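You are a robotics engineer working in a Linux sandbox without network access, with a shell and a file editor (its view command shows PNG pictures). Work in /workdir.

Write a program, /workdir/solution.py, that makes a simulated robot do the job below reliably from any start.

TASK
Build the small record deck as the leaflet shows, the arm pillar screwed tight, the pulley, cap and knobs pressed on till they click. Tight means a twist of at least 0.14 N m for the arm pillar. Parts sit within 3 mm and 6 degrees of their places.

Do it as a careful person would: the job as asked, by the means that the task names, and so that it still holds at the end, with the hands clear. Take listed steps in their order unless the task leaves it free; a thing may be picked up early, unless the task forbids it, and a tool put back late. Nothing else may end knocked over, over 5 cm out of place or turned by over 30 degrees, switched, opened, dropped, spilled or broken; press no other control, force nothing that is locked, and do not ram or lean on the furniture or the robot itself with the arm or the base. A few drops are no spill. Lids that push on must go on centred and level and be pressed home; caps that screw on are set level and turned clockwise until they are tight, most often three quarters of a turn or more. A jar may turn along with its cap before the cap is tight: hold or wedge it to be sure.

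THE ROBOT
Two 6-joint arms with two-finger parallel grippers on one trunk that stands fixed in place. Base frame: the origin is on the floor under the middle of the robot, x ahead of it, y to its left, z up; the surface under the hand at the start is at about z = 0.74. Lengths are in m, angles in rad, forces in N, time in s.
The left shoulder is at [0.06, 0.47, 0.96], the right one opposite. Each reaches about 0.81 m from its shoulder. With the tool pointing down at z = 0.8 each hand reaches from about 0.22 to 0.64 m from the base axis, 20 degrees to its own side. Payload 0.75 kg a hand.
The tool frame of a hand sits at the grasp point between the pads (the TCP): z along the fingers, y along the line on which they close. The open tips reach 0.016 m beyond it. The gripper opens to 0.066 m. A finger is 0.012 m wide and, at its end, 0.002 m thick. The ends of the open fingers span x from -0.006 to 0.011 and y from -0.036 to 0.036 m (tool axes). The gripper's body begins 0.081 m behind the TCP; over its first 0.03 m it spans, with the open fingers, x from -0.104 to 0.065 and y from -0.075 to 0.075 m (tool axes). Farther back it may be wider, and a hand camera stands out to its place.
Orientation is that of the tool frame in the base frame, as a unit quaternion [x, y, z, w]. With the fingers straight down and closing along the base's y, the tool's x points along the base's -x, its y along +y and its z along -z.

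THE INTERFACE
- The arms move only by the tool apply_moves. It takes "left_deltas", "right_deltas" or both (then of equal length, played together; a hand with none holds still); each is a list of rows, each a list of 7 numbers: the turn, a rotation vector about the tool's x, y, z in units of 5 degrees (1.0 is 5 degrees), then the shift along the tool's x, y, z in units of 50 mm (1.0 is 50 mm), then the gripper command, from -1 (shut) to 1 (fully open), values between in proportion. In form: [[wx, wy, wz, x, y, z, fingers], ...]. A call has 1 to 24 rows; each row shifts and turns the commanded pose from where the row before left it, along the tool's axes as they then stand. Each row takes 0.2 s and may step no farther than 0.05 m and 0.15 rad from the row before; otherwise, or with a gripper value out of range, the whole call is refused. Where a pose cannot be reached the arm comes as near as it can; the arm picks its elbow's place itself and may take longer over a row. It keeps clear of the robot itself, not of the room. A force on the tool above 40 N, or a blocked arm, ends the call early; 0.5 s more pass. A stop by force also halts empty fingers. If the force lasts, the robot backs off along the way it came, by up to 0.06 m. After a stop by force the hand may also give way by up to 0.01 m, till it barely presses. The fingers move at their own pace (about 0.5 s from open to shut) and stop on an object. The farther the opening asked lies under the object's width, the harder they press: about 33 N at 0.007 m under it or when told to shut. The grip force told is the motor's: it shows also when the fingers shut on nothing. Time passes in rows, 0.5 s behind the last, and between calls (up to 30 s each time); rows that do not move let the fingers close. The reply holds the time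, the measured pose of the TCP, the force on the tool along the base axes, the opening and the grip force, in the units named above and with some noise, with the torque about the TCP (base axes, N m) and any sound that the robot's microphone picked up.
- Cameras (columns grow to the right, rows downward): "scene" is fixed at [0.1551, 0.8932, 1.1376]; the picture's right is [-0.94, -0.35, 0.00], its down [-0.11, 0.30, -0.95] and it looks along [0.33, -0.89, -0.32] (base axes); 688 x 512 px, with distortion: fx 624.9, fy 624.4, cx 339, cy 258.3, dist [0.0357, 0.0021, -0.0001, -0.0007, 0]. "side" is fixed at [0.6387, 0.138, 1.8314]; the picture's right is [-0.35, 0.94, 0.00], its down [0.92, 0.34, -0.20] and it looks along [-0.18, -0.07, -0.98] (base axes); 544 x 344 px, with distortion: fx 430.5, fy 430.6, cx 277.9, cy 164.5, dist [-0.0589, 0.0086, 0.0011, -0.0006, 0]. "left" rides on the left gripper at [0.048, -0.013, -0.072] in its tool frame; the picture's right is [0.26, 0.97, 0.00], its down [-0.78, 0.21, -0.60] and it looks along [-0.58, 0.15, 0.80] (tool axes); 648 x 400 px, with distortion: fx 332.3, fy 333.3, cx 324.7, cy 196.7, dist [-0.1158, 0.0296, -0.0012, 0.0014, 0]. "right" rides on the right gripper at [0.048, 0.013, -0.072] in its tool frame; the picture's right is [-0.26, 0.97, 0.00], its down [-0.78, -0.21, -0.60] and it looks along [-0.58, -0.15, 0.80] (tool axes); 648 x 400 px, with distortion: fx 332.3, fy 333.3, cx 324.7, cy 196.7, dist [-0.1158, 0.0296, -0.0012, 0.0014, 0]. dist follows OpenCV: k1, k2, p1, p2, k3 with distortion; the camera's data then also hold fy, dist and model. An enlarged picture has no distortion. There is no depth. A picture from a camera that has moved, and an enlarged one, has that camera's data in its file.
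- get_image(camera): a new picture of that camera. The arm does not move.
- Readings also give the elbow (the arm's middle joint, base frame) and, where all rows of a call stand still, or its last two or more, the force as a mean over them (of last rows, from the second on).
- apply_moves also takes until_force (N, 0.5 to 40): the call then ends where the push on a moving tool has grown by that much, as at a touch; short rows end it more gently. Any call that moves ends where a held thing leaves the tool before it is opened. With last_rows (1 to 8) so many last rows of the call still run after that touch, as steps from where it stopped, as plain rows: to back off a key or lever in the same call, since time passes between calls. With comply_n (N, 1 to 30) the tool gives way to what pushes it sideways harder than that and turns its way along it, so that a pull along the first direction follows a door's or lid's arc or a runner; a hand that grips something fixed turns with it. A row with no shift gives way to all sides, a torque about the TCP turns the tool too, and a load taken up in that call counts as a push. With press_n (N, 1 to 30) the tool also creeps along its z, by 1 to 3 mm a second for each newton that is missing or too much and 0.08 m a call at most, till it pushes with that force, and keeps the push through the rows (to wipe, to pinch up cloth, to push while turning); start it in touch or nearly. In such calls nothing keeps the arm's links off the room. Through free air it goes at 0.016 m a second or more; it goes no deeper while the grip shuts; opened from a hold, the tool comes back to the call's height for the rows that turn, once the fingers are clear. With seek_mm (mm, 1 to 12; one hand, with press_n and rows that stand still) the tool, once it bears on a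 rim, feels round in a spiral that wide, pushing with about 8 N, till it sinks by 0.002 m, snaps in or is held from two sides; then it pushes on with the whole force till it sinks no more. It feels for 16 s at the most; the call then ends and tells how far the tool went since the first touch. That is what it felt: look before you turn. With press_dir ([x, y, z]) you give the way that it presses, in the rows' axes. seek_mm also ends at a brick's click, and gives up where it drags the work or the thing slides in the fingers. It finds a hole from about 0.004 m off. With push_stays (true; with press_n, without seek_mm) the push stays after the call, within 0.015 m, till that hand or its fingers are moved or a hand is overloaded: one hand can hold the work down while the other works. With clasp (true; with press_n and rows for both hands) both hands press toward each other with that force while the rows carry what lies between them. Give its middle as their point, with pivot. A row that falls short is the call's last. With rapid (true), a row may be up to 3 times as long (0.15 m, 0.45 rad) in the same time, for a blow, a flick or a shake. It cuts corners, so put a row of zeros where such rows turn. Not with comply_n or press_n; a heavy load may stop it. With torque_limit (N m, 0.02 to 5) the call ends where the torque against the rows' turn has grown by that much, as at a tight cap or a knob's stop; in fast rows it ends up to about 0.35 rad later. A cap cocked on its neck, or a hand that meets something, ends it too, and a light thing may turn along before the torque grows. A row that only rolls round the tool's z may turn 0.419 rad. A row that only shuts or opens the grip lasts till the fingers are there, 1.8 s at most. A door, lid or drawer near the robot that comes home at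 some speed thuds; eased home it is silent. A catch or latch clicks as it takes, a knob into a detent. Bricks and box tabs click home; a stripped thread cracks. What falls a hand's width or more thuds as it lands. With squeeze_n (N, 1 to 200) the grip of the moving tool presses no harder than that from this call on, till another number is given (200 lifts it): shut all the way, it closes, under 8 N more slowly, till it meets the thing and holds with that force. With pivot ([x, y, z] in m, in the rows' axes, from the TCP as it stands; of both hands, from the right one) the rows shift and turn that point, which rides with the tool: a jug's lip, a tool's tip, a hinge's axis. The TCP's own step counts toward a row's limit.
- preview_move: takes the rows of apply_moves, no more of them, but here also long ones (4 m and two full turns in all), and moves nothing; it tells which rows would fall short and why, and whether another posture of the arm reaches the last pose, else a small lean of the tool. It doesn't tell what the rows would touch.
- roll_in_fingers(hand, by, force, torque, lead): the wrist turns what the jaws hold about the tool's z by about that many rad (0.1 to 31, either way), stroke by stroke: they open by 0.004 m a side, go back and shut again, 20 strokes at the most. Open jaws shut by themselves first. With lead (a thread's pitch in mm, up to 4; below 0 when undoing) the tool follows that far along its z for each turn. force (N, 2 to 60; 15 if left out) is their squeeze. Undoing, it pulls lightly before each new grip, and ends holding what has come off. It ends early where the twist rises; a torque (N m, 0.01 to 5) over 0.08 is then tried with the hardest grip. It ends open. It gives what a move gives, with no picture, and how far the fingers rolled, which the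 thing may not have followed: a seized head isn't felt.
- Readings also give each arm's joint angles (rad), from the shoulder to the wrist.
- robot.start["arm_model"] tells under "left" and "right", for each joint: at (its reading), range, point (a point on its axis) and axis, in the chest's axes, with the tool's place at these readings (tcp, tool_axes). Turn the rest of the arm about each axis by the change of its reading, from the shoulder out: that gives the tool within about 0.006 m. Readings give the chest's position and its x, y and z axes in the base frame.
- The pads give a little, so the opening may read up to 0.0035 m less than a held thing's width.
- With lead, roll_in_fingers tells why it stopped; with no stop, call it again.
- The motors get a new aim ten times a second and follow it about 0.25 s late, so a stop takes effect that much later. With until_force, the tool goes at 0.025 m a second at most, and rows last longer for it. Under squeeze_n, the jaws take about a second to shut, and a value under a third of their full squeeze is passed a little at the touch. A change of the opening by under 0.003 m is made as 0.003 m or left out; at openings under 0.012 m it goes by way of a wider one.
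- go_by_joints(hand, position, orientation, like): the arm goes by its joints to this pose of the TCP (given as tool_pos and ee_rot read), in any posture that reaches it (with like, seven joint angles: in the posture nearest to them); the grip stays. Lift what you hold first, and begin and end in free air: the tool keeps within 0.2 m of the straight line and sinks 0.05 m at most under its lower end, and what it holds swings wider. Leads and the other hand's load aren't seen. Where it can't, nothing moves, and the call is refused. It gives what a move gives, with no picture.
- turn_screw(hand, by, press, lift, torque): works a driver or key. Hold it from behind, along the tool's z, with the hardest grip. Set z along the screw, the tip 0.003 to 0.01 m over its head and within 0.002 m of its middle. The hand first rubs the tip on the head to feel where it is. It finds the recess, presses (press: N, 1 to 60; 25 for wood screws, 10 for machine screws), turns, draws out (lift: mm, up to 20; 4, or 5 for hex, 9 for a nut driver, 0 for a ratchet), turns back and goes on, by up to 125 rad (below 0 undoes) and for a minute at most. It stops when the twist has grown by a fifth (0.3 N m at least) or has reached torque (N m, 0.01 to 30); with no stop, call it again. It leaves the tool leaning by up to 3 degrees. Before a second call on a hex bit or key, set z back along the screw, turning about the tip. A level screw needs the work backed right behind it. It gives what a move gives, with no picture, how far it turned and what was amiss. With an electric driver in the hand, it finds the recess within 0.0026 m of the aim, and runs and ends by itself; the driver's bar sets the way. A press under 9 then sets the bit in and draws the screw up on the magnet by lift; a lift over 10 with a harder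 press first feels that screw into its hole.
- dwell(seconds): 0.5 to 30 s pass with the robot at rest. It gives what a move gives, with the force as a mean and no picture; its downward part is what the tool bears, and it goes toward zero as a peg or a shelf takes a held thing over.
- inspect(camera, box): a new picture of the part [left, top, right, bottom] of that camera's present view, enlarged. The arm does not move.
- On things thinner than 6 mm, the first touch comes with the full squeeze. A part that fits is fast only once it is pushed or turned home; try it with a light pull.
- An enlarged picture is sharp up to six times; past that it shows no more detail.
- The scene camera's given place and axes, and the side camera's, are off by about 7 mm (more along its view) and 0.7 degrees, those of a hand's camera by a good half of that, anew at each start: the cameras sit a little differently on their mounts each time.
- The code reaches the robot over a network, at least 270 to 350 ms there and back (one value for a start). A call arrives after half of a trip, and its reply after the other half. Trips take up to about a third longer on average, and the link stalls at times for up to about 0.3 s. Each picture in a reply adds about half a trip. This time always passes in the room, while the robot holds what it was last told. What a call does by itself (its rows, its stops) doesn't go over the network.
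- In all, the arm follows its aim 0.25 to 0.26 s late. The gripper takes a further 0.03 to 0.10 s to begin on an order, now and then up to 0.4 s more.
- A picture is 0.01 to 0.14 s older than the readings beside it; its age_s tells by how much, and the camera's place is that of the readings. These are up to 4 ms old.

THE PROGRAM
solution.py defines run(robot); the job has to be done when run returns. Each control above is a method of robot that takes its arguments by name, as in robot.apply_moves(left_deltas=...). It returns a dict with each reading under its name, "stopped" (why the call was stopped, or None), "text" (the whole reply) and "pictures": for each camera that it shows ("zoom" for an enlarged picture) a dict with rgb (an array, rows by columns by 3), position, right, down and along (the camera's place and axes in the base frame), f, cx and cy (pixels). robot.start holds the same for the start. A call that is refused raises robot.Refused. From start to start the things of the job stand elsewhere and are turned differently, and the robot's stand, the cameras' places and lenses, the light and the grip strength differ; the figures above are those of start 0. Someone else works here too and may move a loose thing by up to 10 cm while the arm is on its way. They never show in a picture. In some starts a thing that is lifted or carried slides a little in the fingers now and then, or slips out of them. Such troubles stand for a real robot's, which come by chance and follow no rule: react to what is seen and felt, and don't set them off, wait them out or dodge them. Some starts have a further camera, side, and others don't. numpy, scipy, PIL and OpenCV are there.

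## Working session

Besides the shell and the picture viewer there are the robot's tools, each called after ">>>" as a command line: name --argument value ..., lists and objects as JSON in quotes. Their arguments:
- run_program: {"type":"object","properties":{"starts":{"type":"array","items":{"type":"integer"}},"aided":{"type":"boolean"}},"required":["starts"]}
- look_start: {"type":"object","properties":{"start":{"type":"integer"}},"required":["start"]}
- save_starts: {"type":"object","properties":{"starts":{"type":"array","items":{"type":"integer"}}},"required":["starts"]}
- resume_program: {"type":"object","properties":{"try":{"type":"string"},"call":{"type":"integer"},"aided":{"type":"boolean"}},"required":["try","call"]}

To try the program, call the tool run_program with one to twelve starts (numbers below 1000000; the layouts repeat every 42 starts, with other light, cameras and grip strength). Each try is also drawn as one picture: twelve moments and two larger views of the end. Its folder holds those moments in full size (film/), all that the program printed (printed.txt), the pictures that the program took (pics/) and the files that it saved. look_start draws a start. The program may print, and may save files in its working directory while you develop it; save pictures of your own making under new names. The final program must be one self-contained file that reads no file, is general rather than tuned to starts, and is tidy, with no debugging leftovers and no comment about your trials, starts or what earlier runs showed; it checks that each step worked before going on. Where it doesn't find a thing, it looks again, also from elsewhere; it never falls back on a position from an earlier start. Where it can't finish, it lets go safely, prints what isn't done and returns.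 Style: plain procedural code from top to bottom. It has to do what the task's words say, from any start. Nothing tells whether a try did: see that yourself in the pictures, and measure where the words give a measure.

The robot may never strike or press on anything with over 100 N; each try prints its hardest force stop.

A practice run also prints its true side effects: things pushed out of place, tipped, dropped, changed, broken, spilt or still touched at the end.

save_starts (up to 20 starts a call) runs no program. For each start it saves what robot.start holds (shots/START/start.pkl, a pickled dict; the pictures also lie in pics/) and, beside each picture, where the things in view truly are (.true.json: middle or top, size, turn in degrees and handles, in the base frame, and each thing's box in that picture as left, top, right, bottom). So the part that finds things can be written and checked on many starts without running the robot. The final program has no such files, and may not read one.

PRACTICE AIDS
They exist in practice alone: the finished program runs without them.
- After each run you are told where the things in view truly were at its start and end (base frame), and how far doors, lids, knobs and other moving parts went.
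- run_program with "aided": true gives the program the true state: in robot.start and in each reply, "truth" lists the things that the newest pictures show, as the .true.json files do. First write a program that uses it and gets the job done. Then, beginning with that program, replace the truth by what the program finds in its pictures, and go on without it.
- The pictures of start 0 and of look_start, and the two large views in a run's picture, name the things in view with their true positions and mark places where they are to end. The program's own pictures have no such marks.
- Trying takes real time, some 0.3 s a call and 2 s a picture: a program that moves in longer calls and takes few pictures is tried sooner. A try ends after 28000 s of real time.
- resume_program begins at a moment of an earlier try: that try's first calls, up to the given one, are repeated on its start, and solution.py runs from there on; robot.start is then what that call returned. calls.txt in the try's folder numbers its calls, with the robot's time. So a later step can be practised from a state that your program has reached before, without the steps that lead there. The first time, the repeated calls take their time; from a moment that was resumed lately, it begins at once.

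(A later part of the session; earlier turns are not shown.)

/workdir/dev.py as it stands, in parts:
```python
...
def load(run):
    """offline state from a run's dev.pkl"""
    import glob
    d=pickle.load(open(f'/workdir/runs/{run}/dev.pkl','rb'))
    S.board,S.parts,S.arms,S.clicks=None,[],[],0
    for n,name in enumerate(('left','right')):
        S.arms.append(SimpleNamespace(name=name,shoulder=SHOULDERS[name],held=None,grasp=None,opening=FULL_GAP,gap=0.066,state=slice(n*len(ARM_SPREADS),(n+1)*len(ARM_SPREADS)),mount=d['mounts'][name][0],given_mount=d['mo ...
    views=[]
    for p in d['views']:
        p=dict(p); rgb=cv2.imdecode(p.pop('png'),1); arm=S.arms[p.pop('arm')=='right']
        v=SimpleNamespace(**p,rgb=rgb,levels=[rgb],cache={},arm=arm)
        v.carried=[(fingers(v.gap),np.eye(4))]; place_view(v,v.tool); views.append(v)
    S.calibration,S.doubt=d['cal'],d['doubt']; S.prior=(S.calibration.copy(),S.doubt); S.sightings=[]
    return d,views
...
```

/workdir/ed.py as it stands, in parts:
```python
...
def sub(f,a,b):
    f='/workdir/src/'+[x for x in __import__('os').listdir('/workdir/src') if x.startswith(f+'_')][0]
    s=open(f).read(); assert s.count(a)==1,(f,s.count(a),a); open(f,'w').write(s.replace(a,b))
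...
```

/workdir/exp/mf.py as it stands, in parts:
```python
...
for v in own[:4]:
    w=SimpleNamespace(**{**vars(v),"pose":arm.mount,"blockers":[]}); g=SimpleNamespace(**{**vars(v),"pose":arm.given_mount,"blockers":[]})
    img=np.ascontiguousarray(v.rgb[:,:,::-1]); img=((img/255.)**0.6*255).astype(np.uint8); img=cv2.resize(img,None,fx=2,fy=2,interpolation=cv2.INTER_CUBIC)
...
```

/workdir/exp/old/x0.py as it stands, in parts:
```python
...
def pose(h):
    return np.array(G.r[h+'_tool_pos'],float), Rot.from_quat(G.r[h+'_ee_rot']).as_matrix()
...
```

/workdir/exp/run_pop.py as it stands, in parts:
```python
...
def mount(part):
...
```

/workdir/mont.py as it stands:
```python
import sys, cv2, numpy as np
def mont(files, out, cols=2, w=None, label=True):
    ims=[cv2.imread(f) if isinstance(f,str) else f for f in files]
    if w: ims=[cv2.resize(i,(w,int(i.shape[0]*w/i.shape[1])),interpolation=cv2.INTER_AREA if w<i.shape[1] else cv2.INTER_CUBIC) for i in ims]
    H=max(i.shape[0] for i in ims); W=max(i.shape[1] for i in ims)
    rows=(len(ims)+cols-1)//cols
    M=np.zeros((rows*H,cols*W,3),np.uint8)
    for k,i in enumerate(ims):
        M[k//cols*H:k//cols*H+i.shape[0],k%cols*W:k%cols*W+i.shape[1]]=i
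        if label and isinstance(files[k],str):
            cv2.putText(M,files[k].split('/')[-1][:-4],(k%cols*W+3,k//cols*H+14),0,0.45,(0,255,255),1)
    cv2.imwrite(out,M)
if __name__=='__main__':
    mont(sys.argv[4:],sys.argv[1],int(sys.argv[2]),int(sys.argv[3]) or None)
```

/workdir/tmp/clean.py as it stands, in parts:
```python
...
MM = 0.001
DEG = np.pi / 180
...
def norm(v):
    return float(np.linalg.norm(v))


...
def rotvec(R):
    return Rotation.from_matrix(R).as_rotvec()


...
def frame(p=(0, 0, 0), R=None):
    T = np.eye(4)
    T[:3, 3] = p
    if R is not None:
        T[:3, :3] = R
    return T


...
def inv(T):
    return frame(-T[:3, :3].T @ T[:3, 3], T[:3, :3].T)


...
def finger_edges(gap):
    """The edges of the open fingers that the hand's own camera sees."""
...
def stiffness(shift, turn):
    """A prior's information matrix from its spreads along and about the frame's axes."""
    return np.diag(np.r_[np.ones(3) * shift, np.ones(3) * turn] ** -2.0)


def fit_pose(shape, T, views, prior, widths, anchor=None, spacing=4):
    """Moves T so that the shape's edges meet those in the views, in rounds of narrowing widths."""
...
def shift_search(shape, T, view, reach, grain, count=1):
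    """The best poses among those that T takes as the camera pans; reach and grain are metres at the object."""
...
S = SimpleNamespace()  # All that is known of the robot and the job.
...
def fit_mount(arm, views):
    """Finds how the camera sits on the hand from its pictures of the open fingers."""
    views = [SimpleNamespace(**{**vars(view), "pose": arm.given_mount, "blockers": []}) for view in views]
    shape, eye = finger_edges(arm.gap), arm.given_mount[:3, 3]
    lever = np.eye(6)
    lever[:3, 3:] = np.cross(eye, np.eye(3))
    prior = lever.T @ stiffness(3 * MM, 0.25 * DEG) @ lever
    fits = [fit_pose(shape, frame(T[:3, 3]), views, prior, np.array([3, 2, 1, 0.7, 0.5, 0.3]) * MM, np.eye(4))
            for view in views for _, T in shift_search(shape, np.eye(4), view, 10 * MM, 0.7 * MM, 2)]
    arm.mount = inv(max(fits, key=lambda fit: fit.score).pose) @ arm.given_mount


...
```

View /workdir/tmp/a.png

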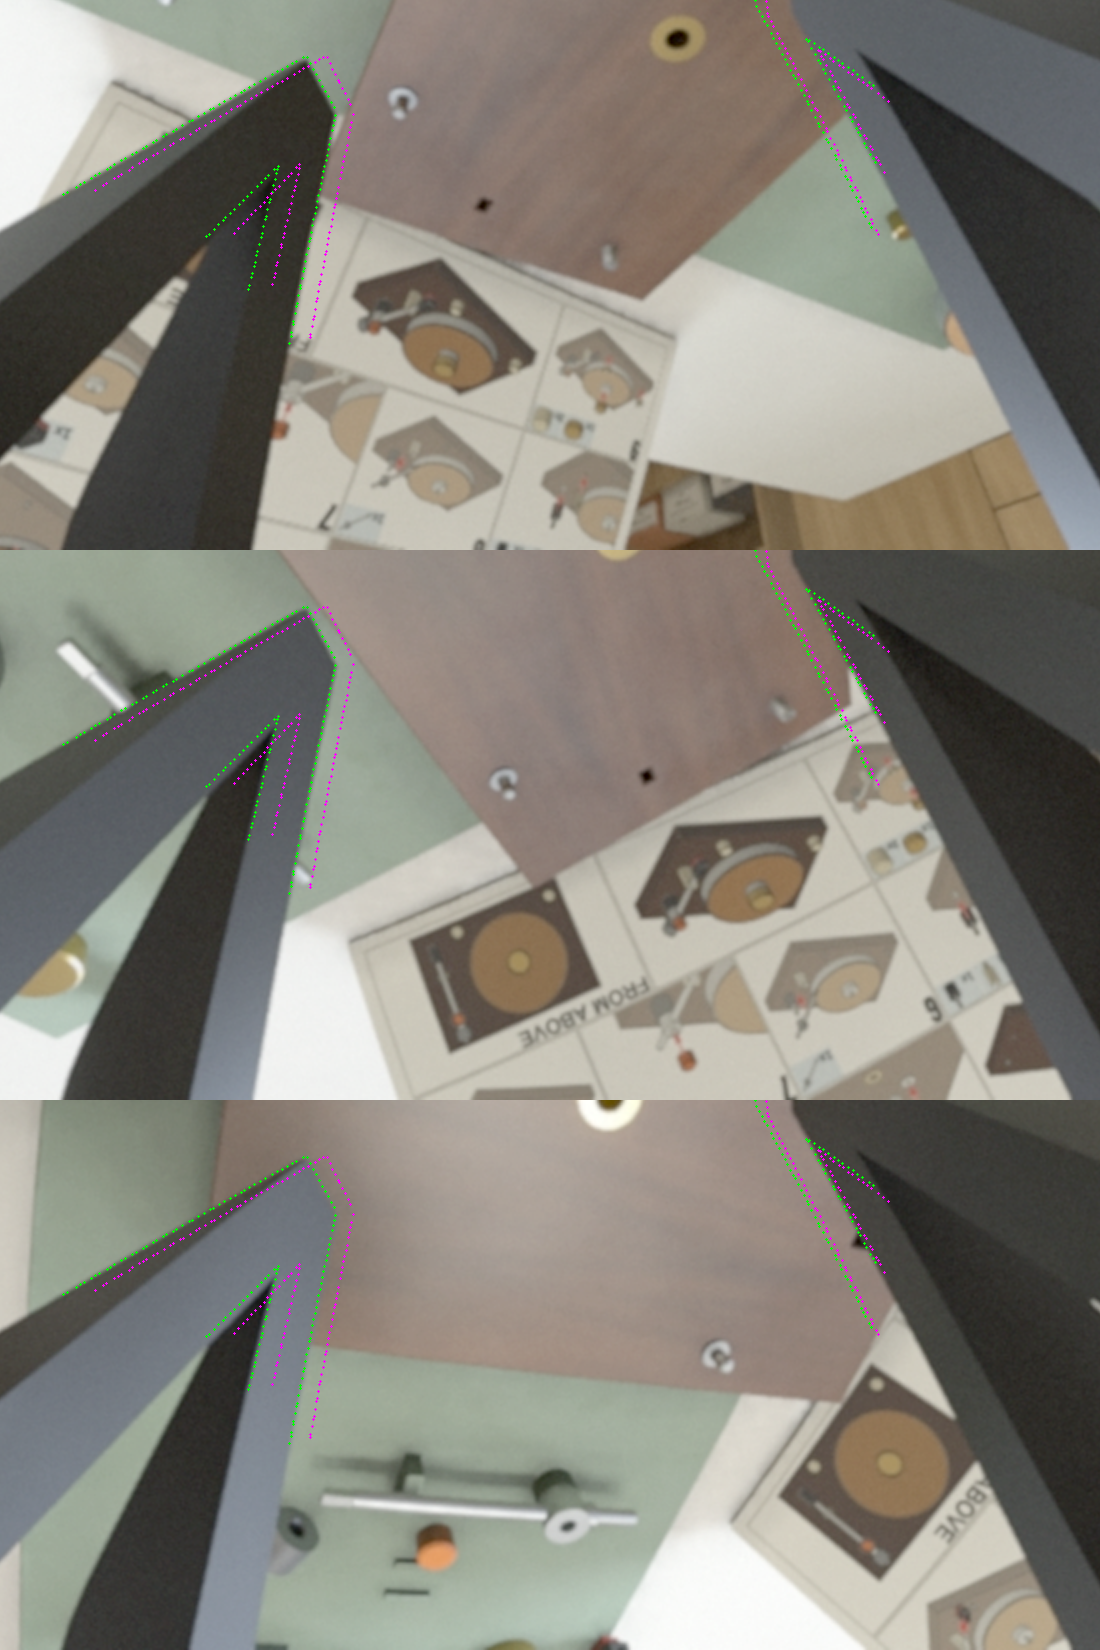

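```bash
cd /workdir && cat > exp/mf2.py <<'EOF'
from dev import *
def fit2(arm, views):
    views = [SimpleNamespace(**{**vars(view), "pose": arm.given_mount, "blockers": []}) for view in views]
    shape, eye = finger_edges(arm.gap), arm.given_mount[:3, 3]
    lever = np.eye(6)
    lever[:3, 3:] = np.cross(eye, np.eye(3))
    prior = lever.T @ stiffness(4 * MM, 0.25 * DEG) @ lever
    found = [hit for depth in np.arange(-18, 19, 2) * MM for view in views
             for hit in shift_search(shape, frame(arm.given_mount[:3, 2] * depth), view, 12 * MM, 0.7 * MM)]
    found=sorted(found, key=lambda hit: -hit[0])[:16]
    fits = [fit_pose(shape, frame(T[:3, 3]), views, prior, np.array([3, 2, 1, 0.7, 0.5, 0.3]) * MM, np.eye(4)) for _,T in found]
    return fits
for run in sys.argv[1:]:
    run=run.split('/')[-1]
    if not os.path.exists(f'runs/{run}/dev.pkl'): continue
    d,views=load(run)
    for arm in S.arms:
        own=[v for v in views if v.arm is arm][:6]
        t=time.time(); fits=fit2(arm,own); t=time.time()-t
        best=max(fits,key=lambda f:f.score); m=inv(best.pose)@arm.given_mount
        same=[norm(f.pose[:3,3]-best.pose[:3,3])<0.6*MM for f in fits]
        other=max([f.score for f,s in zip(fits,same) if not s] or [0])
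        g=arm.given_mount
        print(run,arm.name[0],'%.1fs score %.2f other %.2f same %d first %d'%(t,best.score,other,sum(same),same.index(True)),'cam axes',g[:3,:3].T@(m[:3,3]-g[:3,3])*1000,'rot %.2f'%(norm(rotvec(m[:3,:3]@g[:3,:3].T))/DEG),'vs old %.1f'%(norm(m[:3,3]-arm.mount[:3,3])*1000),flush=True)
EOF
./py exp/mf2.py runs/032_* runs/031_* runs/029_* runs/028_* runs/025_* runs/026_start3 2>&1 | cut -c1-150
```

```text
032_start45 l 1.7s score 0.77 other 0.00 same 16 first 0 cam axes [ 1.745 -0.723  4.431] rot 0.33 vs old 0.0
032_start45 r 1.6s score 0.77 other 0.00 same 16 first 0 cam axes [ 1.874 -2.108  1.627] rot 0.61 vs old 0.0
032_start49 l 1.6s score 0.78 other 0.00 same 16 first 0 cam axes [-0.547  4.726  5.415] rot 0.72 vs old 0.0
032_start49 r 1.5s score 0.80 other 0.00 same 16 first 0 cam axes [-1.712  3.243 -0.766] rot 0.34 vs old 0.0
032_start52 l 1.5s score 0.85 other 0.00 same 16 first 0 cam axes [ 0.545 -1.923 -2.739] rot 0.31 vs old 0.2
032_start52 r 1.5s score 0.78 other 0.54 same 13 first 0 cam axes [  0.756  -0.698 -12.249] rot 0.33 vs old 0.2
032_start55 l 1.6s score 0.83 other 0.58 same 15 first 0 cam axes [ 4.383  1.446 -4.183] rot 0.20 vs old 0.0
032_start55 r 1.6s score 0.73 other 0.00 same 16 first 0 cam axes [-0.734 -1.146  9.425] rot 0.34 vs old 8.1
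032_start63 l 1.6s score 0.88 other 0.00 same 16 first 0 cam axes [-1.882  3.134 -0.135] rot 0.30 vs old 0.0
032_start63 r 1.6s score 0.85 other 0.00 same 16 first 0 cam axes [-0.406 -0.911  2.123] rot 0.35 vs old 0.0
032_start67 l 1.6s score 0.82 other 0.00 same 16 first 0 cam axes [5.687 0.614 2.384] rot 0.79 vs old 0.0
032_start67 r 1.6s score 0.82 other 0.59 same 15 first 0 cam axes [-3.083  0.801 -5.669] rot 0.30 vs old 0.0
032_start70 l 1.6s score 0.86 other 0.57 same 13 first 0 cam axes [ 4.951 -1.274 -6.876] rot 0.13 vs old 0.2
032_start70 r 1.7s score 0.80 other 0.00 same 16 first 0 cam axes [-0.27  -0.915  1.278] rot 0.57 vs old 0.2
032_start73 l 1.6s score 0.84 other 0.00 same 16 first 0 cam axes [ 2.238 -2.811  4.644] rot 0.45 vs old 0.0
032_start73 r 1.5s score 0.77 other 0.00 same 16 first 0 cam axes [ 2.928  3.828 -4.006] rot 0.20 vs old 0.0
031_start25 l 1.6s score 0.87 other 0.00 same 16 first 0 cam axes [-3.924 -1.33  -7.425] rot 0.42 vs old 0.2
031_start25 r 1.6s score 0.83 other 0.00 same 16 first 0 cam axes [-1.195  0.618  3.996] rot 0.60 vs old 0.1
031_start26 l 1.6s score 0.87 other 0.00 same 16 first 0 cam axes [ 1.111 -3.185  2.373] rot 0.51 vs old 0.0
031_start26 r 1.6s score 0.80 other 0.00 same 16 first 0 cam axes [1.615 1.322 3.798] rot 0.36 vs old 0.0
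031_start27 l 1.6s score 0.79 other 0.00 same 16 first 0 cam axes [ 0.602  3.99  -3.251] rot 0.19 vs old 0.2
031_start27 r 1.7s score 0.86 other 0.00 same 16 first 0 cam axes [ 2.732 -1.285  6.852] rot 0.42 vs old 0.1
031_start28 l 1.7s score 0.86 other 0.00 same 16 first 0 cam axes [-4.205 -1.431  1.434] rot 0.51 vs old 0.0
031_start28 r 1.5s score 0.86 other 0.00 same 16 first 0 cam axes [ 3.933 -3.085 -3.572] rot 0.49 vs old 0.0
031_start29 l 1.6s score 0.81 other 0.00 same 16 first 0 cam axes [0.442 3.977 2.91 ] rot 0.41 vs old 0.0
031_start29 r 1.5s score 0.78 other 0.53 same 8 first 0 cam axes [-4.545  1.52  -8.944] rot 0.10 vs old 0.0
031_start30 l 1.5s score 0.86 other 0.00 same 16 first 0 cam axes [-2.429  0.632 -3.798] rot 0.19 vs old 0.0
031_start30 r 1.6s score 0.78 other 0.00 same 16 first 0 cam axes [-0.844  3.311  5.085] rot 0.44 vs old 0.0
031_start31 l 1.6s score 0.81 other 0.00 same 16 first 0 cam axes [0.862 5.919 2.855] rot 0.38 vs old 0.2
031_start31 r 1.5s score 0.85 other 0.00 same 16 first 0 cam axes [ 2.592  0.765 -4.405] rot 0.51 vs old 0.2
029_start10 l 1.7s score 0.86 other 0.00 same 16 first 0 cam axes [ 1.745 -2.807  4.885] rot 0.37 vs old 0.1
029_start10 r 1.6s score 0.77 other 0.00 same 16 first 0 cam axes [-3.269 -1.596 -0.913] rot 0.11 vs old 0.2
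029_start13 l 1.6s score 0.83 other 0.00 same 16 first 0 cam axes [1.559 3.222 4.857] rot 0.68 vs old 0.0
029_start13 r 1.6s score 0.78 other 0.00 same 16 first 0 cam axes [-0.097 -2.345 -3.037] rot 0.49 vs old 0.0
029_start20 l 1.6s score 0.80 other 0.00 same 16 first 0 cam axes [-2.735 -0.984 -0.025] rot 0.40 vs old 0.2
029_start20 r 1.7s score 0.81 other 0.00 same 16 first 0 cam axes [-2.216  2.003  7.918] rot 0.33 vs old 0.1
029_start21 l 1.5s score 0.89 other 0.00 same 16 first 0 cam axes [1.725 4.435 1.521] rot 0.38 vs old 0.2
029_start21 r 1.5s score 0.84 other 0.00 same 16 first 0 cam axes [ 3.504 -2.297 -4.397] rot 0.30 vs old 0.2
029_start22 l 1.4s score 0.81 other 0.48 same 14 first 0 cam axes [  3.147   0.787 -10.102] rot 0.48 vs old 0.2
029_start22 r 1.5s score 0.76 other 0.00 same 16 first 0 cam axes [ 2.055  2.549 -4.05 ] rot 0.39 vs old 0.2
029_start23 l 1.5s score 0.87 other 0.00 same 16 first 0 cam axes [1.854 5.286 2.063] rot 0.38 vs old 0.2
029_start23 r 1.6s score 0.80 other 0.00 same 16 first 0 cam axes [2.11  0.829 3.173] rot 0.37 vs old 0.2
029_start24 l 1.6s score 0.87 other 0.00 same 16 first 0 cam axes [-0.595  0.568  3.23 ] rot 0.29 vs old 0.2
029_start24 r 1.4s score 0.81 other 0.00 same 16 first 0 cam axes [-1.204 -1.176 -0.712] rot 0.21 vs old 0.2
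029_start25 l 1.4s score 0.87 other 0.00 same 16 first 0 cam axes [-3.921 -1.328 -7.426] rot 0.42 vs old 0.2
029_start25 r 1.5s score 0.83 other 0.00 same 16 first 0 cam axes [-1.192  0.621  4.   ] rot 0.60 vs old 0.1
028_start10 l 1.6s score 0.86 other 0.00 same 16 first 0 cam axes [ 1.752 -2.816  4.883] rot 0.37 vs old 0.1
028_start10 r 1.6s score 0.77 other 0.00 same 16 first 0 cam axes [-3.287 -1.591 -0.918] rot 0.11 vs old 0.2
028_start13 l 1.6s score 0.83 other 0.00 same 16 first 0 cam axes [1.551 3.232 4.865] rot 0.68 vs old 0.0
028_start13 r 1.7s score 0.78 other 0.00 same 16 first 0 cam axes [-0.089 -2.356 -3.035] rot 0.48 vs old 0.0
028_start14 l 1.6s score 0.79 other 0.00 same 16 first 0 cam axes [-1.674 -4.949 -2.398] rot 0.73 vs old 0.2
028_start14 r 1.6s score 0.74 other 0.00 same 16 first 0 cam axes [-1.701 -0.271  2.514] rot 0.45 vs old 0.2
028_start15 l 1.6s score 0.86 other 0.59 same 13 first 0 cam axes [ 1.482  2.203 -9.71 ] rot 0.30 vs old 0.2
028_start15 r 1.6s score 0.82 other 0.00 same 16 first 0 cam axes [-1.935 -2.028  0.922] rot 0.40 vs old 0.2
028_start16 l 1.6s score 0.86 other 0.00 same 16 first 0 cam axes [ 1.527 -1.819 -1.435] rot 0.46 vs old 0.2
028_start16 r 1.5s score 0.80 other 0.00 same 16 first 0 cam axes [ 0.811  0.044 -0.787] rot 0.17 vs old 0.2
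028_start18 l 1.6s score 0.82 other 0.00 same 16 first 0 cam axes [ 6.448 -1.289  1.294] rot 0.35 vs old 0.0
028_start18 r 1.5s score 0.77 other 0.00 same 16 first 0 cam axes [-0.119 -0.2   -4.354] rot 0.39 vs old 0.0
028_start19 l 1.5s score 0.82 other 0.00 same 16 first 0 cam axes [ 0.456  0.525 -5.935] rot 0.28 vs old 0.2
028_start19 r 1.5s score 0.74 other 0.00 same 16 first 0 cam axes [-1.94  -0.571 -2.938] rot 0.27 vs old 0.2
025_start1 l 1.5s score 0.80 other 0.00 same 16 first 0 cam axes [-2.343 -1.417 -5.375] rot 0.45 vs old 0.2
025_start1 r 1.8s score 0.78 other 0.00 same 16 first 0 cam axes [5.15  2.618 3.057] rot 0.36 vs old 0.2
025_start10 l 1.7s score 0.85 other 0.00 same 16 first 0 cam axes [ 1.74  -2.805  4.883] rot 0.37 vs old 0.1
025_start10 r 1.6s score 0.77 other 0.00 same 16 first 0 cam axes [-3.278 -1.593 -0.916] rot 0.12 vs old 0.2
025_start11 l 1.7s score 0.86 other 0.00 same 16 first 0 cam axes [ 0.716 -1.887  5.992] rot 0.11 vs old 0.1
025_start11 r 1.7s score 0.84 other 0.00 same 16 first 0 cam axes [ 0.142 -1.827  6.671] rot 0.66 vs old 0.1
025_start12 l 1.6s score 0.88 other 0.00 same 16 first 0 cam axes [0.562 0.112 4.499] rot 0.16 vs old 0.0
025_start12 r 1.6s score 0.84 other 0.00 same 16 first 0 cam axes [-0.158  2.358  1.638] rot 0.30 vs old 0.0
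025_start5 l 1.5s score 0.81 other 0.00 same 16 first 0 cam axes [ 3.596  2.379 -3.111] rot 0.39 vs old 0.0
025_start5 r 1.5s score 0.79 other 0.00 same 16 first 0 cam axes [-3.775  0.668  0.497] rot 0.33 vs old 0.0
025_start6 l 1.5s score 0.85 other 0.00 same 16 first 0 cam axes [ 0.661  0.161 -3.101] rot 0.65 vs old 0.0
025_start6 r 1.6s score 0.82 other 0.00 same 16 first 0 cam axes [-1.452  0.166  4.843] rot 0.48 vs old 0.0
025_start7 l 1.6s score 0.82 other 0.00 same 16 first 0 cam axes [4.283 2.946 0.345] rot 0.30 vs old 0.2
025_start7 r 1.6s score 0.78 other 0.00 same 16 first 0 cam axes [ 2.842 -0.214  6.261] rot 0.48 vs old 0.2
025_start9 l 1.4s score 0.84 other 0.55 same 15 first 0 cam axes [-0.185 -1.057 -7.949] rot 0.28 vs old 0.2
025_start9 r 1.4s score 0.84 other 0.00 same 16 first 0 cam axes [0.253 0.839 1.324] rot 0.31 vs old 0.2
026_start3 l 1.5s score 0.83 other 0.00 same 16 first 0 cam axes [-2.513 -0.34   2.963] rot 0.42 vs old 0.0
026_start3 r 1.4s score 0.78 other 0.50 same 12 first 0 cam axes [-0.839  4.939 -5.836] rot 0.21 vs old 0.0
```

```bash
cd /workdir && cp -r src src_033 && python3 - <<'EOF'
from ed import *
sub('g','''    prior = lever.T @ stiffness(3 * MM, 0.25 * DEG) @ lever
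    fits = [fit_pose(shape, frame(T[:3, 3]), views, prior, np.array([3, 2, 1, 0.7, 0.5, 0.3]) * MM, np.eye(4))
            for view in views for _, T in shift_search(shape, np.eye(4), view, 10 * MM, 0.7 * MM, 2)]
''','''    prior = lever.T @ stiffness(4 * MM, 0.25 * DEG) @ lever
    found = [hit for depth in np.arange(-20, 21, 2) * MM for view in views
             for hit in shift_search(shape, frame(arm.given_mount[:3, 2] * depth), view, 13 * MM, 0.7 * MM)]
    fits = [fit_pose(shape, frame(T[:3, 3]), views, prior, np.array([3, 2, 1, 0.7, 0.5, 0.3]) * MM, np.eye(4))
            for _, T in sorted(found, key=lambda hit: -hit[0])[:12]]
''')
EOF
cat src/k_handling.py
```

```text
# ---------------------------------------------------------------- measuring a part from near

def box_round(part, pose, margin):
    return (carry(pose, part.shape.corners)[:, None] + margin * np.r_[np.eye(3), -np.eye(3)]).reshape(-1, 3)


def spread_of(part, pose, shift, turn):
    """The covariance of a twist of the part's pose, from the spreads of its core along and about the axes."""
    return np.linalg.inv(about(pose, part.core.centre, stiffness(shift, turn)))


def nearest_free_arm(place):
    return min(S.arms, key=lambda arm: norm(place - arm.shoulder) + (arm.held is not None))


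def cartridge_evidence(part, pose, view):
    """Red (above 0) or no red where only this way round of the headshell would show its cartridge, in square mm."""
    cartridge, eye = part.shape.solids[1:], carry(inv(pose), view.pose[:3, 3])
    points = skin(SimpleNamespace(solids=cartridge), 0.5 * MM)
    points = points[~hidden(part.shape.solids, points, eye) & shown(view, carry(pose, points)) & ~hidden(
        cartridge, carry(END_FOR_END, 1.5 * points - 0.5 * eye), carry(END_FOR_END, eye), -0.4 * MM)]
    if not len(points):
        return 0.0
    pixels, depth = project(view, carry(pose, points))
    cell = 0.7 * MM * view.f / depth.mean()
    tints = np.log((sample(view.levels[0], np.unique(np.round(pixels / cell), axis=0) * cell) + 6) / (view.arm.green + 6))
    return 0.5 * np.clip((tints[:, 0] - tints[:, 1] - 0.33) / 0.2, -1, 1).sum()


def settle_direction(part, arm, views):
    """The headshell's ends look alike but for the cartridge under one of them, so it is also seen from low down."""
    place, ground = carry(part.pose, part.middle), ground_map(bodies())
    side_on = wrap(2 * (heading(part.pose[:3, 0]) - heading(place - arm.shoulder))) / 2
    evidence = 0.0
    for turn in (side_on, side_on - 0.7 * np.sign(side_on), -side_on):
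        T = viewpoint(arm, ground, place, 0.15, turn, 0.95)
        views += [] if T is None else [look_from(arm, T, box_round(part, part.pose, 0.008))]
        while views:
            view = facing(views.pop(), bodies([part])[2:])
            pose = fit_near(part.shape, part.pose, view, spread_of(part, part.pose, 1.5 * MM, 0.02)).pose
            evidence += cartridge_evidence(part, pose, view) - cartridge_evidence(part, pose @ END_FOR_END, view)
            note('direction', part, None, [view], evidence)
        if abs(evidence) > 12:
            break
    part.pose = part.pose @ END_FOR_END if evidence < 0 else part.pose


def examine(part):
    """Looks at a loose part from near and from two sides and fits it afresh; returns the merit of that fit."""
    place, ground, views = carry(part.pose, part.middle), ground_map(bodies()), []
    arm = nearest_free_arm(place)
    for turn in (-0.7, 0.7):
        T = viewpoint(arm, ground, place, 0.14 + part.radius, turn + S.random.uniform(-0.25, 0.25), 0.55)
        views += [] if T is None else [look_from(arm, T, box_round(part, part.pose, 0.015))]
    fits = []
    for reach, lift in np.array([(10, 0), (14, 2.5), (14, -2.5), (24, 1)]) * MM:
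        if not any(fit.merit > CLEAR_MERIT for fit in fits):
            fits += filter(None, [search_part(part, views, [carry(part.pose, part.core.centre) - EZ * 0.012], reach, lift)])
    fit = max(fits, key=lambda fit: fit.merit, default=None)
    note('examine', part, fit, views)
    if fit is None or fit.merit < FAIR_MERIT:
        return 0.0
    part.pose = fit.pose
    if part.name == "headshell":
        settle_direction(part, arm, views)
    return fit.merit


def measure(part, expected, view, spread):
    """The part's fit in this view, near the expected pose."""
    fit = fit_near(part.shape, expected, view, spread)
    fit.merit = max(judge(part, fit.pose, [view]), 0.55 * fit.score)  # In the hand's shadow its colour can't be trusted.
    note('measure', part, fit, [view], expected)
    return fit


def measure_grasp(arm, view, known, span):
    """Fits the held part between the fingers, which keep it centred and square but let it slide and turn.
    One view tells little of depth and tilt, so the known grasp is given up only for a clearly better fit."""
    part, expected, turned = arm.held, view.tool @ known, np.kron(np.eye(2), view.tool[:3, :3])
    bare, fits = SimpleNamespace(**{**vars(view), "blockers": view.blockers[:1]}), []
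    for shift, turn in span * np.array([((1.2, 0.35, 2), (0.9, 1.8, 0.9)), ((5, 1, 6), (3.5, 14, 3.5))]):
        spread = turned @ np.diag(np.r_[shift * MM, turn * DEG] ** 2) @ turned.T
        if part.name == "arm":
            spread[3:, 3:] += np.outer(expected[:3, 2], expected[:3, 2]) * (shift[2] * 3.5 * DEG) ** 2
        spread = np.linalg.inv(about(expected, carry(inv(known), PAD_POINTS[1]), np.linalg.inv(spread)))
        fits.append(measure(part, expected, bare, spread))
    slipped = int(fits[1].score > fits[0].score + 0.1)
    if fits[slipped].merit < FAIR_MERIT:
        return False
    arm.grasp = inv(view.tool) @ fits[slipped].pose
    arm.sure_grasp = arm.grasp if slipped else arm.sure_grasp
    return True


def holding(arm):
    return abs(arm.gap + 1.5 * MM - arm.width) < 5 * MM


def check_grasp(arm):
    """Makes sure that the part is still in the hand, and finds how it sits there."""
    if not holding(arm):
        raise Setback("it is not between the fingers")
    if not measure_grasp(arm, shot(arm, box_round(arm.held, true_tool(arm) @ arm.grasp, 6 * MM)), arm.sure_grasp, 1):
        raise Setback("it is not seen between the fingers")


# ---------------------------------------------------------------- picking up and putting down

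def backed(T, distance):
    return shifted(T, -distance * T[:3, 2])


def reach_for(arm, tool, room):
    """Slides the open fingers round what lies at this pose, with this much room between them to spare."""
    must(glide(arm, backed(tool, 0.017)))
    close_in(arm, tool, PAD_POINTS[1], tool[:3, 2], 0.013, 0.2 * room)
    must(glide(arm, backed(tool, 0.002), stride=0.008))
    close_in(arm, tool, PAD_POINTS[1], tool[:3, 2], -0.3 * MM, 1.2 * MM, 2 * MM)


def grip(part, move):
    """Takes hold of the part as planned, after a last look from just before it."""
    arm, planned = move.arm, pose_of(part)
    arm.opening = min(FULL_GAP, move.width + move.room)
    go(arm, backed(move.tool, BACK_OFF))
    view = facing(shot(arm, box_round(part, planned, 8 * MM)), bodies([part])[2:])
    fit = measure(part, planned, view, spread_of(part, planned, np.array([2.5, 2.5, 1.2]) * MM, 0.03))
    if fit.merit < FAIR_MERIT:
        raise Setback("it is no longer where it was")
    reach_for(arm, fit.pose @ inv(planned) @ move.tool, move.room)
    middle = carry(inv(true_tool(arm)) @ fit.pose @ inv(move.part_in_hand), PAD_POINTS[1])
    set_fingers(arm, 0)
    arm.held, arm.width = part, move.width
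    arm.grasp = arm.sure_grasp = shifted(move.part_in_hand, (middle - PAD_POINTS[1]) * (1, 0, 1))
    note('closed', part, None, [], np.r_[arm.gap, middle - PAD_POINTS[1]] * 1000)
    if not holding(arm):
        raise Setback("the fingers have missed it")


def pick_up(part, move):
    """Lifts a loose part, or draws a mounted one off its seat."""
    arm, way_out = move.arm, -run_in(part) if part.mounted else EZ * 0.025
    grip(part, move)
    goal = shifted(true_tool(arm), way_out)
    for share in (0.6, 0):
        must(glide(arm, shifted(goal, -share * way_out), stride=0.006, free=False))
        if miss_of(arm, goal, np.zeros(3), unit(way_out))[1] > share * norm(way_out) + 7 * MM and force_on(arm) @ unit(way_out) < -14:
            let_go(arm)
            raise Setback("it does not come away")
    part.pose, part.mounted, part.fastened = None, False, False
    check_grasp(arm)


def let_go(arm):
    """Eases off, opens the fingers and draws them back."""
    lean(arm, np.zeros(3), np.zeros(3))
    set_fingers(arm, arm.width + FINGER_ROOM)
    arm.held = None
    withdraw(arm, -BACK_OFF * true_tool(arm)[:3, 2])


def put_down(arm, tool):
    part, pose = arm.held, tool @ arm.grasp
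    go(arm, shifted(tool, EZ * 0.025))
    check_grasp(arm)
    tool = pose @ inv(arm.grasp)
    must(glide(arm, shifted(tool, EZ * 0.003), stride=0.008))
    for _ in range(3):
        short = miss_of(arm, tool, np.zeros(3), -EZ)[1]
        if short < -1.5 * MM or force_on(arm)[2] > 5.5:
            break
        must(nudge(arm, np.zeros(3), -EZ * (short + 2 * MM), -EZ, free=False))
    part.pose = shifted(true_tool(arm) @ arm.grasp, -EZ * miss_of(arm, tool, np.zeros(3), -EZ)[1])
    note('down', part, None, [], np.r_[(true_tool(arm)[:3, 3] - tool[:3, 3]) * 1000, force_on(arm)])
    let_go(arm)


def put_aside(arm):
    """Lowers the held part onto a free spot by feel, however it sits in the fingers."""
    part, ground, now = arm.held, ground_map(bodies()), true_tool(arm)
    points = np.r_[carry(arm.grasp, part.skin), hand_points(arm.gap)[0]]
    options = []
    for spot in free_spots(part, ground):
        turns = [(0, rot(EZ * turn) @ now[:3, :3]) for turn in np.arange(0, 2 * np.pi, 15 * DEG)]
        turns += [(1.5, tool_turned(heading(spot - arm.shoulder), tilt)) for tilt in GRASP_TILTS[:9]]
        tools = np.array([frame(spot + EZ * (0.012 - (points @ R[2]).min()), R) for _, R in turns])
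        costs = tool_costs(arm, tools, arm.gap + FINGER_ROOM, ground, -EZ * 0.01) + [cost for cost, _ in turns]
        options.append((costs.min(), tools[costs.argmin()], spot))
    _, tool, spot = min(options, key=lambda option: option[0])
    go(arm, tool)
    for _ in range(12):
        if force_on(arm)[2] > 6 or carry(true_tool(arm), FINGER_SKIN)[:, 2].min() < spot[2] + 2 * MM:
            break
        must(nudge(arm, np.zeros(3), -EZ * 3.5 * MM, -EZ, free=False))
    part.last_seen = spot
    let_go(arm)


# ---------------------------------------------------------------- mounting

def mounted_things():
    return [(part.shape, pose_of(part)) for part in S.parts if part.mounted]


def find_plinth():
    """Sights the plinth from several sides: where it was, else wherever a hand's camera or the scene camera shows it."""
    before, arm = (S.calibration.copy(), S.doubt.copy()), nearest_free_arm(plinth_pose()[:3, 3])
    for camera, shift, turn in ((None, 0.002, 0.01), (arm.name, 0.005, 0.02), ("scene", 0.015, 0.04)):
        S.calibration, S.doubt = before[0].copy(), before[1].copy()
        if camera:
            coarse, old = plinth_seen_by(camera), S.calibration[PLINTH_STATE]
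            S.calibration[PLINTH_STATE] = *coarse[:2, 3], old[2], old[3] + wrap(heading(coarse[:3, 0]) - old[3])
        loosen_plinth(shift, turn)
        poses = [viewpoint(arm, ground_map(bodies()), plinth_pose()[:3, 3], 0.27, side, 0.5)
                 for side in np.array([-0.7, 0, 0.7]) + S.random.uniform(-0.25, 0.25)]
        if sum(sight_plinth(look_from(arm, T), mounted_things(), 0.5) for T in poses if T is not None) > 1:
            S.plinth_sure = True
            return
    S.calibration, S.doubt = before
    loosen_plinth(0, 0)
    raise Setback("the plinth cannot be found")


def find_board():
    """Fits the board afresh; if it has been shoved, what lies loose on it has gone along."""
    before = S.board
    fit_board(survey(carry(before, BOARD.corners[1::2])), before)
    note('board', None, None, [], twist_between(before, S.board) * U6)
    for part in S.parts:
        if part.pose is not None and not part.mounted:
            part.pose = S.board @ inv(before) @ part.pose


def measure_base(part, view):
    """Where the part's base stands as seen from the hand, in the frame in which the hand's pose is reckoned."""
    if len(visible_edges(SHAPES["plinth"], plinth_pose(), facing(view, mounted_things()), 4)[0]) > 70:
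        if not sight_plinth(view, mounted_things()) and not S.plinth_sure:
            raise Setback("the plinth is not where it was")
    pose = base_pose(part)
    if part.base:
        base = part_named(part.base)
        fit = measure(base, pose, facing(view, bodies([base])[2:]),
                      spread_of(base, pose, np.array([0.6, 0.6, 0.4]) * MM, np.array([0.4, 0.4, 1.8]) * DEG))
        if fit.merit < FAIR_MERIT and part.level:
            raise Setback("the %s is not where it was" % base.label)
        pose = fit.pose if fit.merit > FAIR_MERIT else pose
    return true_tool(view.arm, view.q) @ inv(view.tool) @ pose


def nearest_seat(part, base, pose):
    """Among the poses that count as seated on this base, the one turned most like the given pose."""
    seats = base @ part.seat @ part.symmetries
    seat = seats[(seats[:, :3, :3] * pose[:3, :3]).sum((1, 2)).argmax()]
    return seat @ frame(R=rot(EZ * rotvec(seat[:3, :3].T @ pose[:3, :3]) * part.round))


def line_up(arm, tool):
    """Brings the held part to just before its seat; returns the tool's pose at the seat, the way in and the point
    of the part that goes first, in the tool's frame."""
    part = arm.held
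    go(arm, shifted(tool, EZ * 0.01 - run_in(part)))
    check_grasp(arm)
    for last in (False, True):
        view = shot(arm)
        base = measure_base(part, view)
        if last and not measure_grasp(arm, view, arm.grasp, 0.6):
            check_grasp(arm)
        tool, way = nearest_seat(part, base, true_tool(arm) @ arm.grasp) @ inv(arm.grasp), base[:3, :3] @ part.way
        if not last or norm(twist_between(true_tool(arm), tool)[3:]) > 2 * DEG:
            must(glide(arm, shifted(tool, EZ * 0.002 * part.level - run_in(part)), stride=0.006))
    mouths = np.array([part.mouth, 2 * part.middle - part.mouth][:1 + part.two_faced])
    return tool, way, carry(arm.grasp, mouths[(carry(tool @ arm.grasp, mouths) @ way).argmax()])


def slide_in(arm, tool, way, mouth):
    """Slides the part toward its seat in short steps; returns how far short of it it has come to rest."""
    part, pull = arm.held, side_pull(arm, mouth, way)
    across, short = miss_of(arm, tool, mouth, way)
    for step in range(24):
        if step == 0 or (step < 8 and short > part.depth - 0.5 * MM and norm(across) > 1 * MM):
            close_in(arm, tool, mouth, way, part.depth + 1 * MM, 0.6 * MM, 2 * MM)
            across, short = miss_of(arm, tool, mouth, way)
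            aim = short
        before, entering, held_back = short, short > part.depth - 4 * MM, (short - aim - 0.5 * MM) * (short < part.depth + 0.5 * MM)
        aim = max(min(aim, short) - (2 if entering else 6) * MM, min(short, 0) - 3 * MM)
        share = 0.8 if short > part.depth - 1.5 * MM else 0.4
        must(nudge(arm, mouth, across * share + way * (short - aim) + pull * max(held_back, min(short, 0) - aim, 0), way,
                   free=aim > part.depth))
        across, short = miss_of(arm, tool, mouth, way)
        note('slide', arm.held, None, [], np.r_[np.r_[aim, short, across] * 1000, force_on(arm)])
        base_has_moved = part.level and -8 * MM < short < min(-1.5 * MM, before - 0.7 * MM)
        if short - aim > (3.5 if part.level and entering else 5) * MM or (aim < -2.9 * MM and not base_has_moved):
            break
    return short


def push_in(arm, tool, way, mouth):
    """Leans on a part that has entered for as long as it gives, and harder where it doesn't.
    A part that goes on level is kept at its height: lifting the tone arm by it would prise the cap off."""
    part, (first, short), down = arm.held, miss_of(arm, tool, mouth, way), 0
    forces = {"headshell": [7], "counterweight": [7, 10, 12]}.get(part.name, [7, 11, 12])
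    while forces and short > (2.5 if part.fastening else 1.2) * MM:
        must(lean(arm, way * forces[0] - EZ * down, mouth))
        before, (across, short) = short, miss_of(arm, tool, mouth, way)
        forces = forces[1:] if before - short < 0.8 * MM else forces
        down = np.clip(down + 1500 * (first - across)[2], -6, 8)
        note('lean', part, None, [], np.r_[short * 1000, force_on(arm), down])


def is_on(arm, tool, way, mouth):
    """Whether the held part has gone on far enough to be let go."""
    part = arm.held
    enough = {"click": 4, "screw": 5.3, None: 9 if part.level else 14}[part.fastening] * MM
    return miss_of(arm, tool, mouth, way)[1] < max(4.5 * MM, part.depth - enough) or part.fastened


def back_out(arm, tool, way, mouth, gap):
    """Draws the held part back till its mouth is this far before the seat's."""
    lean(arm, np.zeros(3), mouth)
    withdraw(arm, -way * (max(arm.held.depth - miss_of(arm, tool, mouth, way)[1], 0) + gap))


def feel_in(arm, tool, way, mouth):
    """Tries the reckoned place and then those round it till the part goes on.
    It comes from the side toward which a touch makes it swerve least."""
    part, pull = arm.held, side_pull(arm, mouth, way)
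    first = (EZ if part.level else unit(pull)) * (1.4 + 0.7 * arm.mishaps) * MM
    for offset in [0.4 * MM * pull / max(norm(pull), 0.6)] + [rot(way * angle * DEG) @ first for angle in (0, 180, 60, 240, 120, 300)]:
        short = slide_in(arm, shifted(tool, offset), way, mouth)
        if short < part.depth - 4 * MM and part.fastening != "screw":
            push_in(arm, tool, way, mouth)
        if is_on(arm, tool, way, mouth):
            return
        note('retry', arm.held, None, [], np.r_[offset, short] * 1000)
        back_out(arm, tool, way, mouth, 3 * MM)


def install(arm, tool):
    """Puts the held part on its seat. Once it has entered, it is let go there rather than torn away."""
    part = arm.held
    tool, way, mouth = line_up(arm, tool)
    S.plinth_sure = False
    attempt(part.label, feel_in, arm, tool, way, mouth)
    loosen_plinth(*((1.5 * MM, 0.6 * DEG) if part.level else (0.5 * MM, 0.15 * DEG)))
    if not is_on(arm, tool, way, mouth):
        attempt(part.label, back_out, arm, tool, way, mouth, 8 * MM)
        if miss_of(arm, tool, mouth, way)[1] > part.depth - 3 * MM:
            raise Setback("it did not go on")
    part.pose = inv(plinth_pose()) @ nearest_seat(part, base_pose(part), true_tool(arm) @ arm.grasp)
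    part.mounted = True
    let_go(arm)


def push_on(part, short):
    """Takes hold of a part that has stuck this far short of its seat and pushes it farther."""
    move, way = plan_pick(part, to_seat=False), unit(run_in(part))
    if move is None:
        raise Setback("it cannot be reached")
    grip(part, move)
    S.plinth_sure = False
    loosen_plinth(2 * MM, 0.8 * DEG)
    push_in(move.arm, shifted(true_tool(move.arm), way * (short + 1 * MM)), way, carry(move.arm.grasp, part.middle))
    part.pose = inv(plinth_pose()) @ nearest_seat(part, base_pose(part), pose_of(part))
    let_go(move.arm)


def seat_error(part):
    """Looks at a mounted part: how far it is short of its seat, how far to the side of it, and how much turned."""
    arm, fits = nearest_free_arm(pose_of(part)[:3, 3]), []
    for span, side, slope in ((1, 0, 0.9), (3, 0.9, 0.75), (3, -0.9, 0.75)):
        T = viewpoint(arm, ground_map(bodies()), carry(pose_of(part), part.middle), 0.13 + part.radius,
                      side + S.random.uniform(-0.5, 0.5), slope)
        if T is None or (fits and fits[-1].merit > GOOD_MERIT):
            continue
        base = measure_base(part, look_from(arm, T))
        seat, way = nearest_seat(part, base, pose_of(part)), base[:3, :3] @ part.way
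        view = facing(shot(arm, box_round(part, seat, 8 * MM)), bodies([part])[2:])
        spread = spread_of(part, seat, 0.6 * MM * span, np.array([1.5, 1.5, 3]) * DEG * span)
        spread[:3, :3] += np.outer(way, way) * (4 * MM) ** 2
        fits.append(measure(part, seat, view, spread))
        fits[-1].on_base = inv(base) @ fits[-1].pose
    fit = max(fits, key=lambda fit: fit.merit, default=None)
    if fit is None or fit.merit < FAIR_MERIT:
        part.last_seen, part.pose, part.mounted = pose_of(part)[:3, 3], None, False
        raise Setback("it is not on its seat")
    part.pose = inv(plinth_pose()) @ base_pose(part) @ fit.on_base
    seat = nearest_seat(part, np.eye(4), fit.on_base)
    miss = carry(seat, part.core.centre) - carry(fit.on_base, part.core.centre)
    note('seated', part, None, [], fit.on_base[:3, 3] * 1000)
    return miss @ part.way, norm(np.cross(miss, part.way)), norm(twist_between(fit.on_base, seat)[3:])
```

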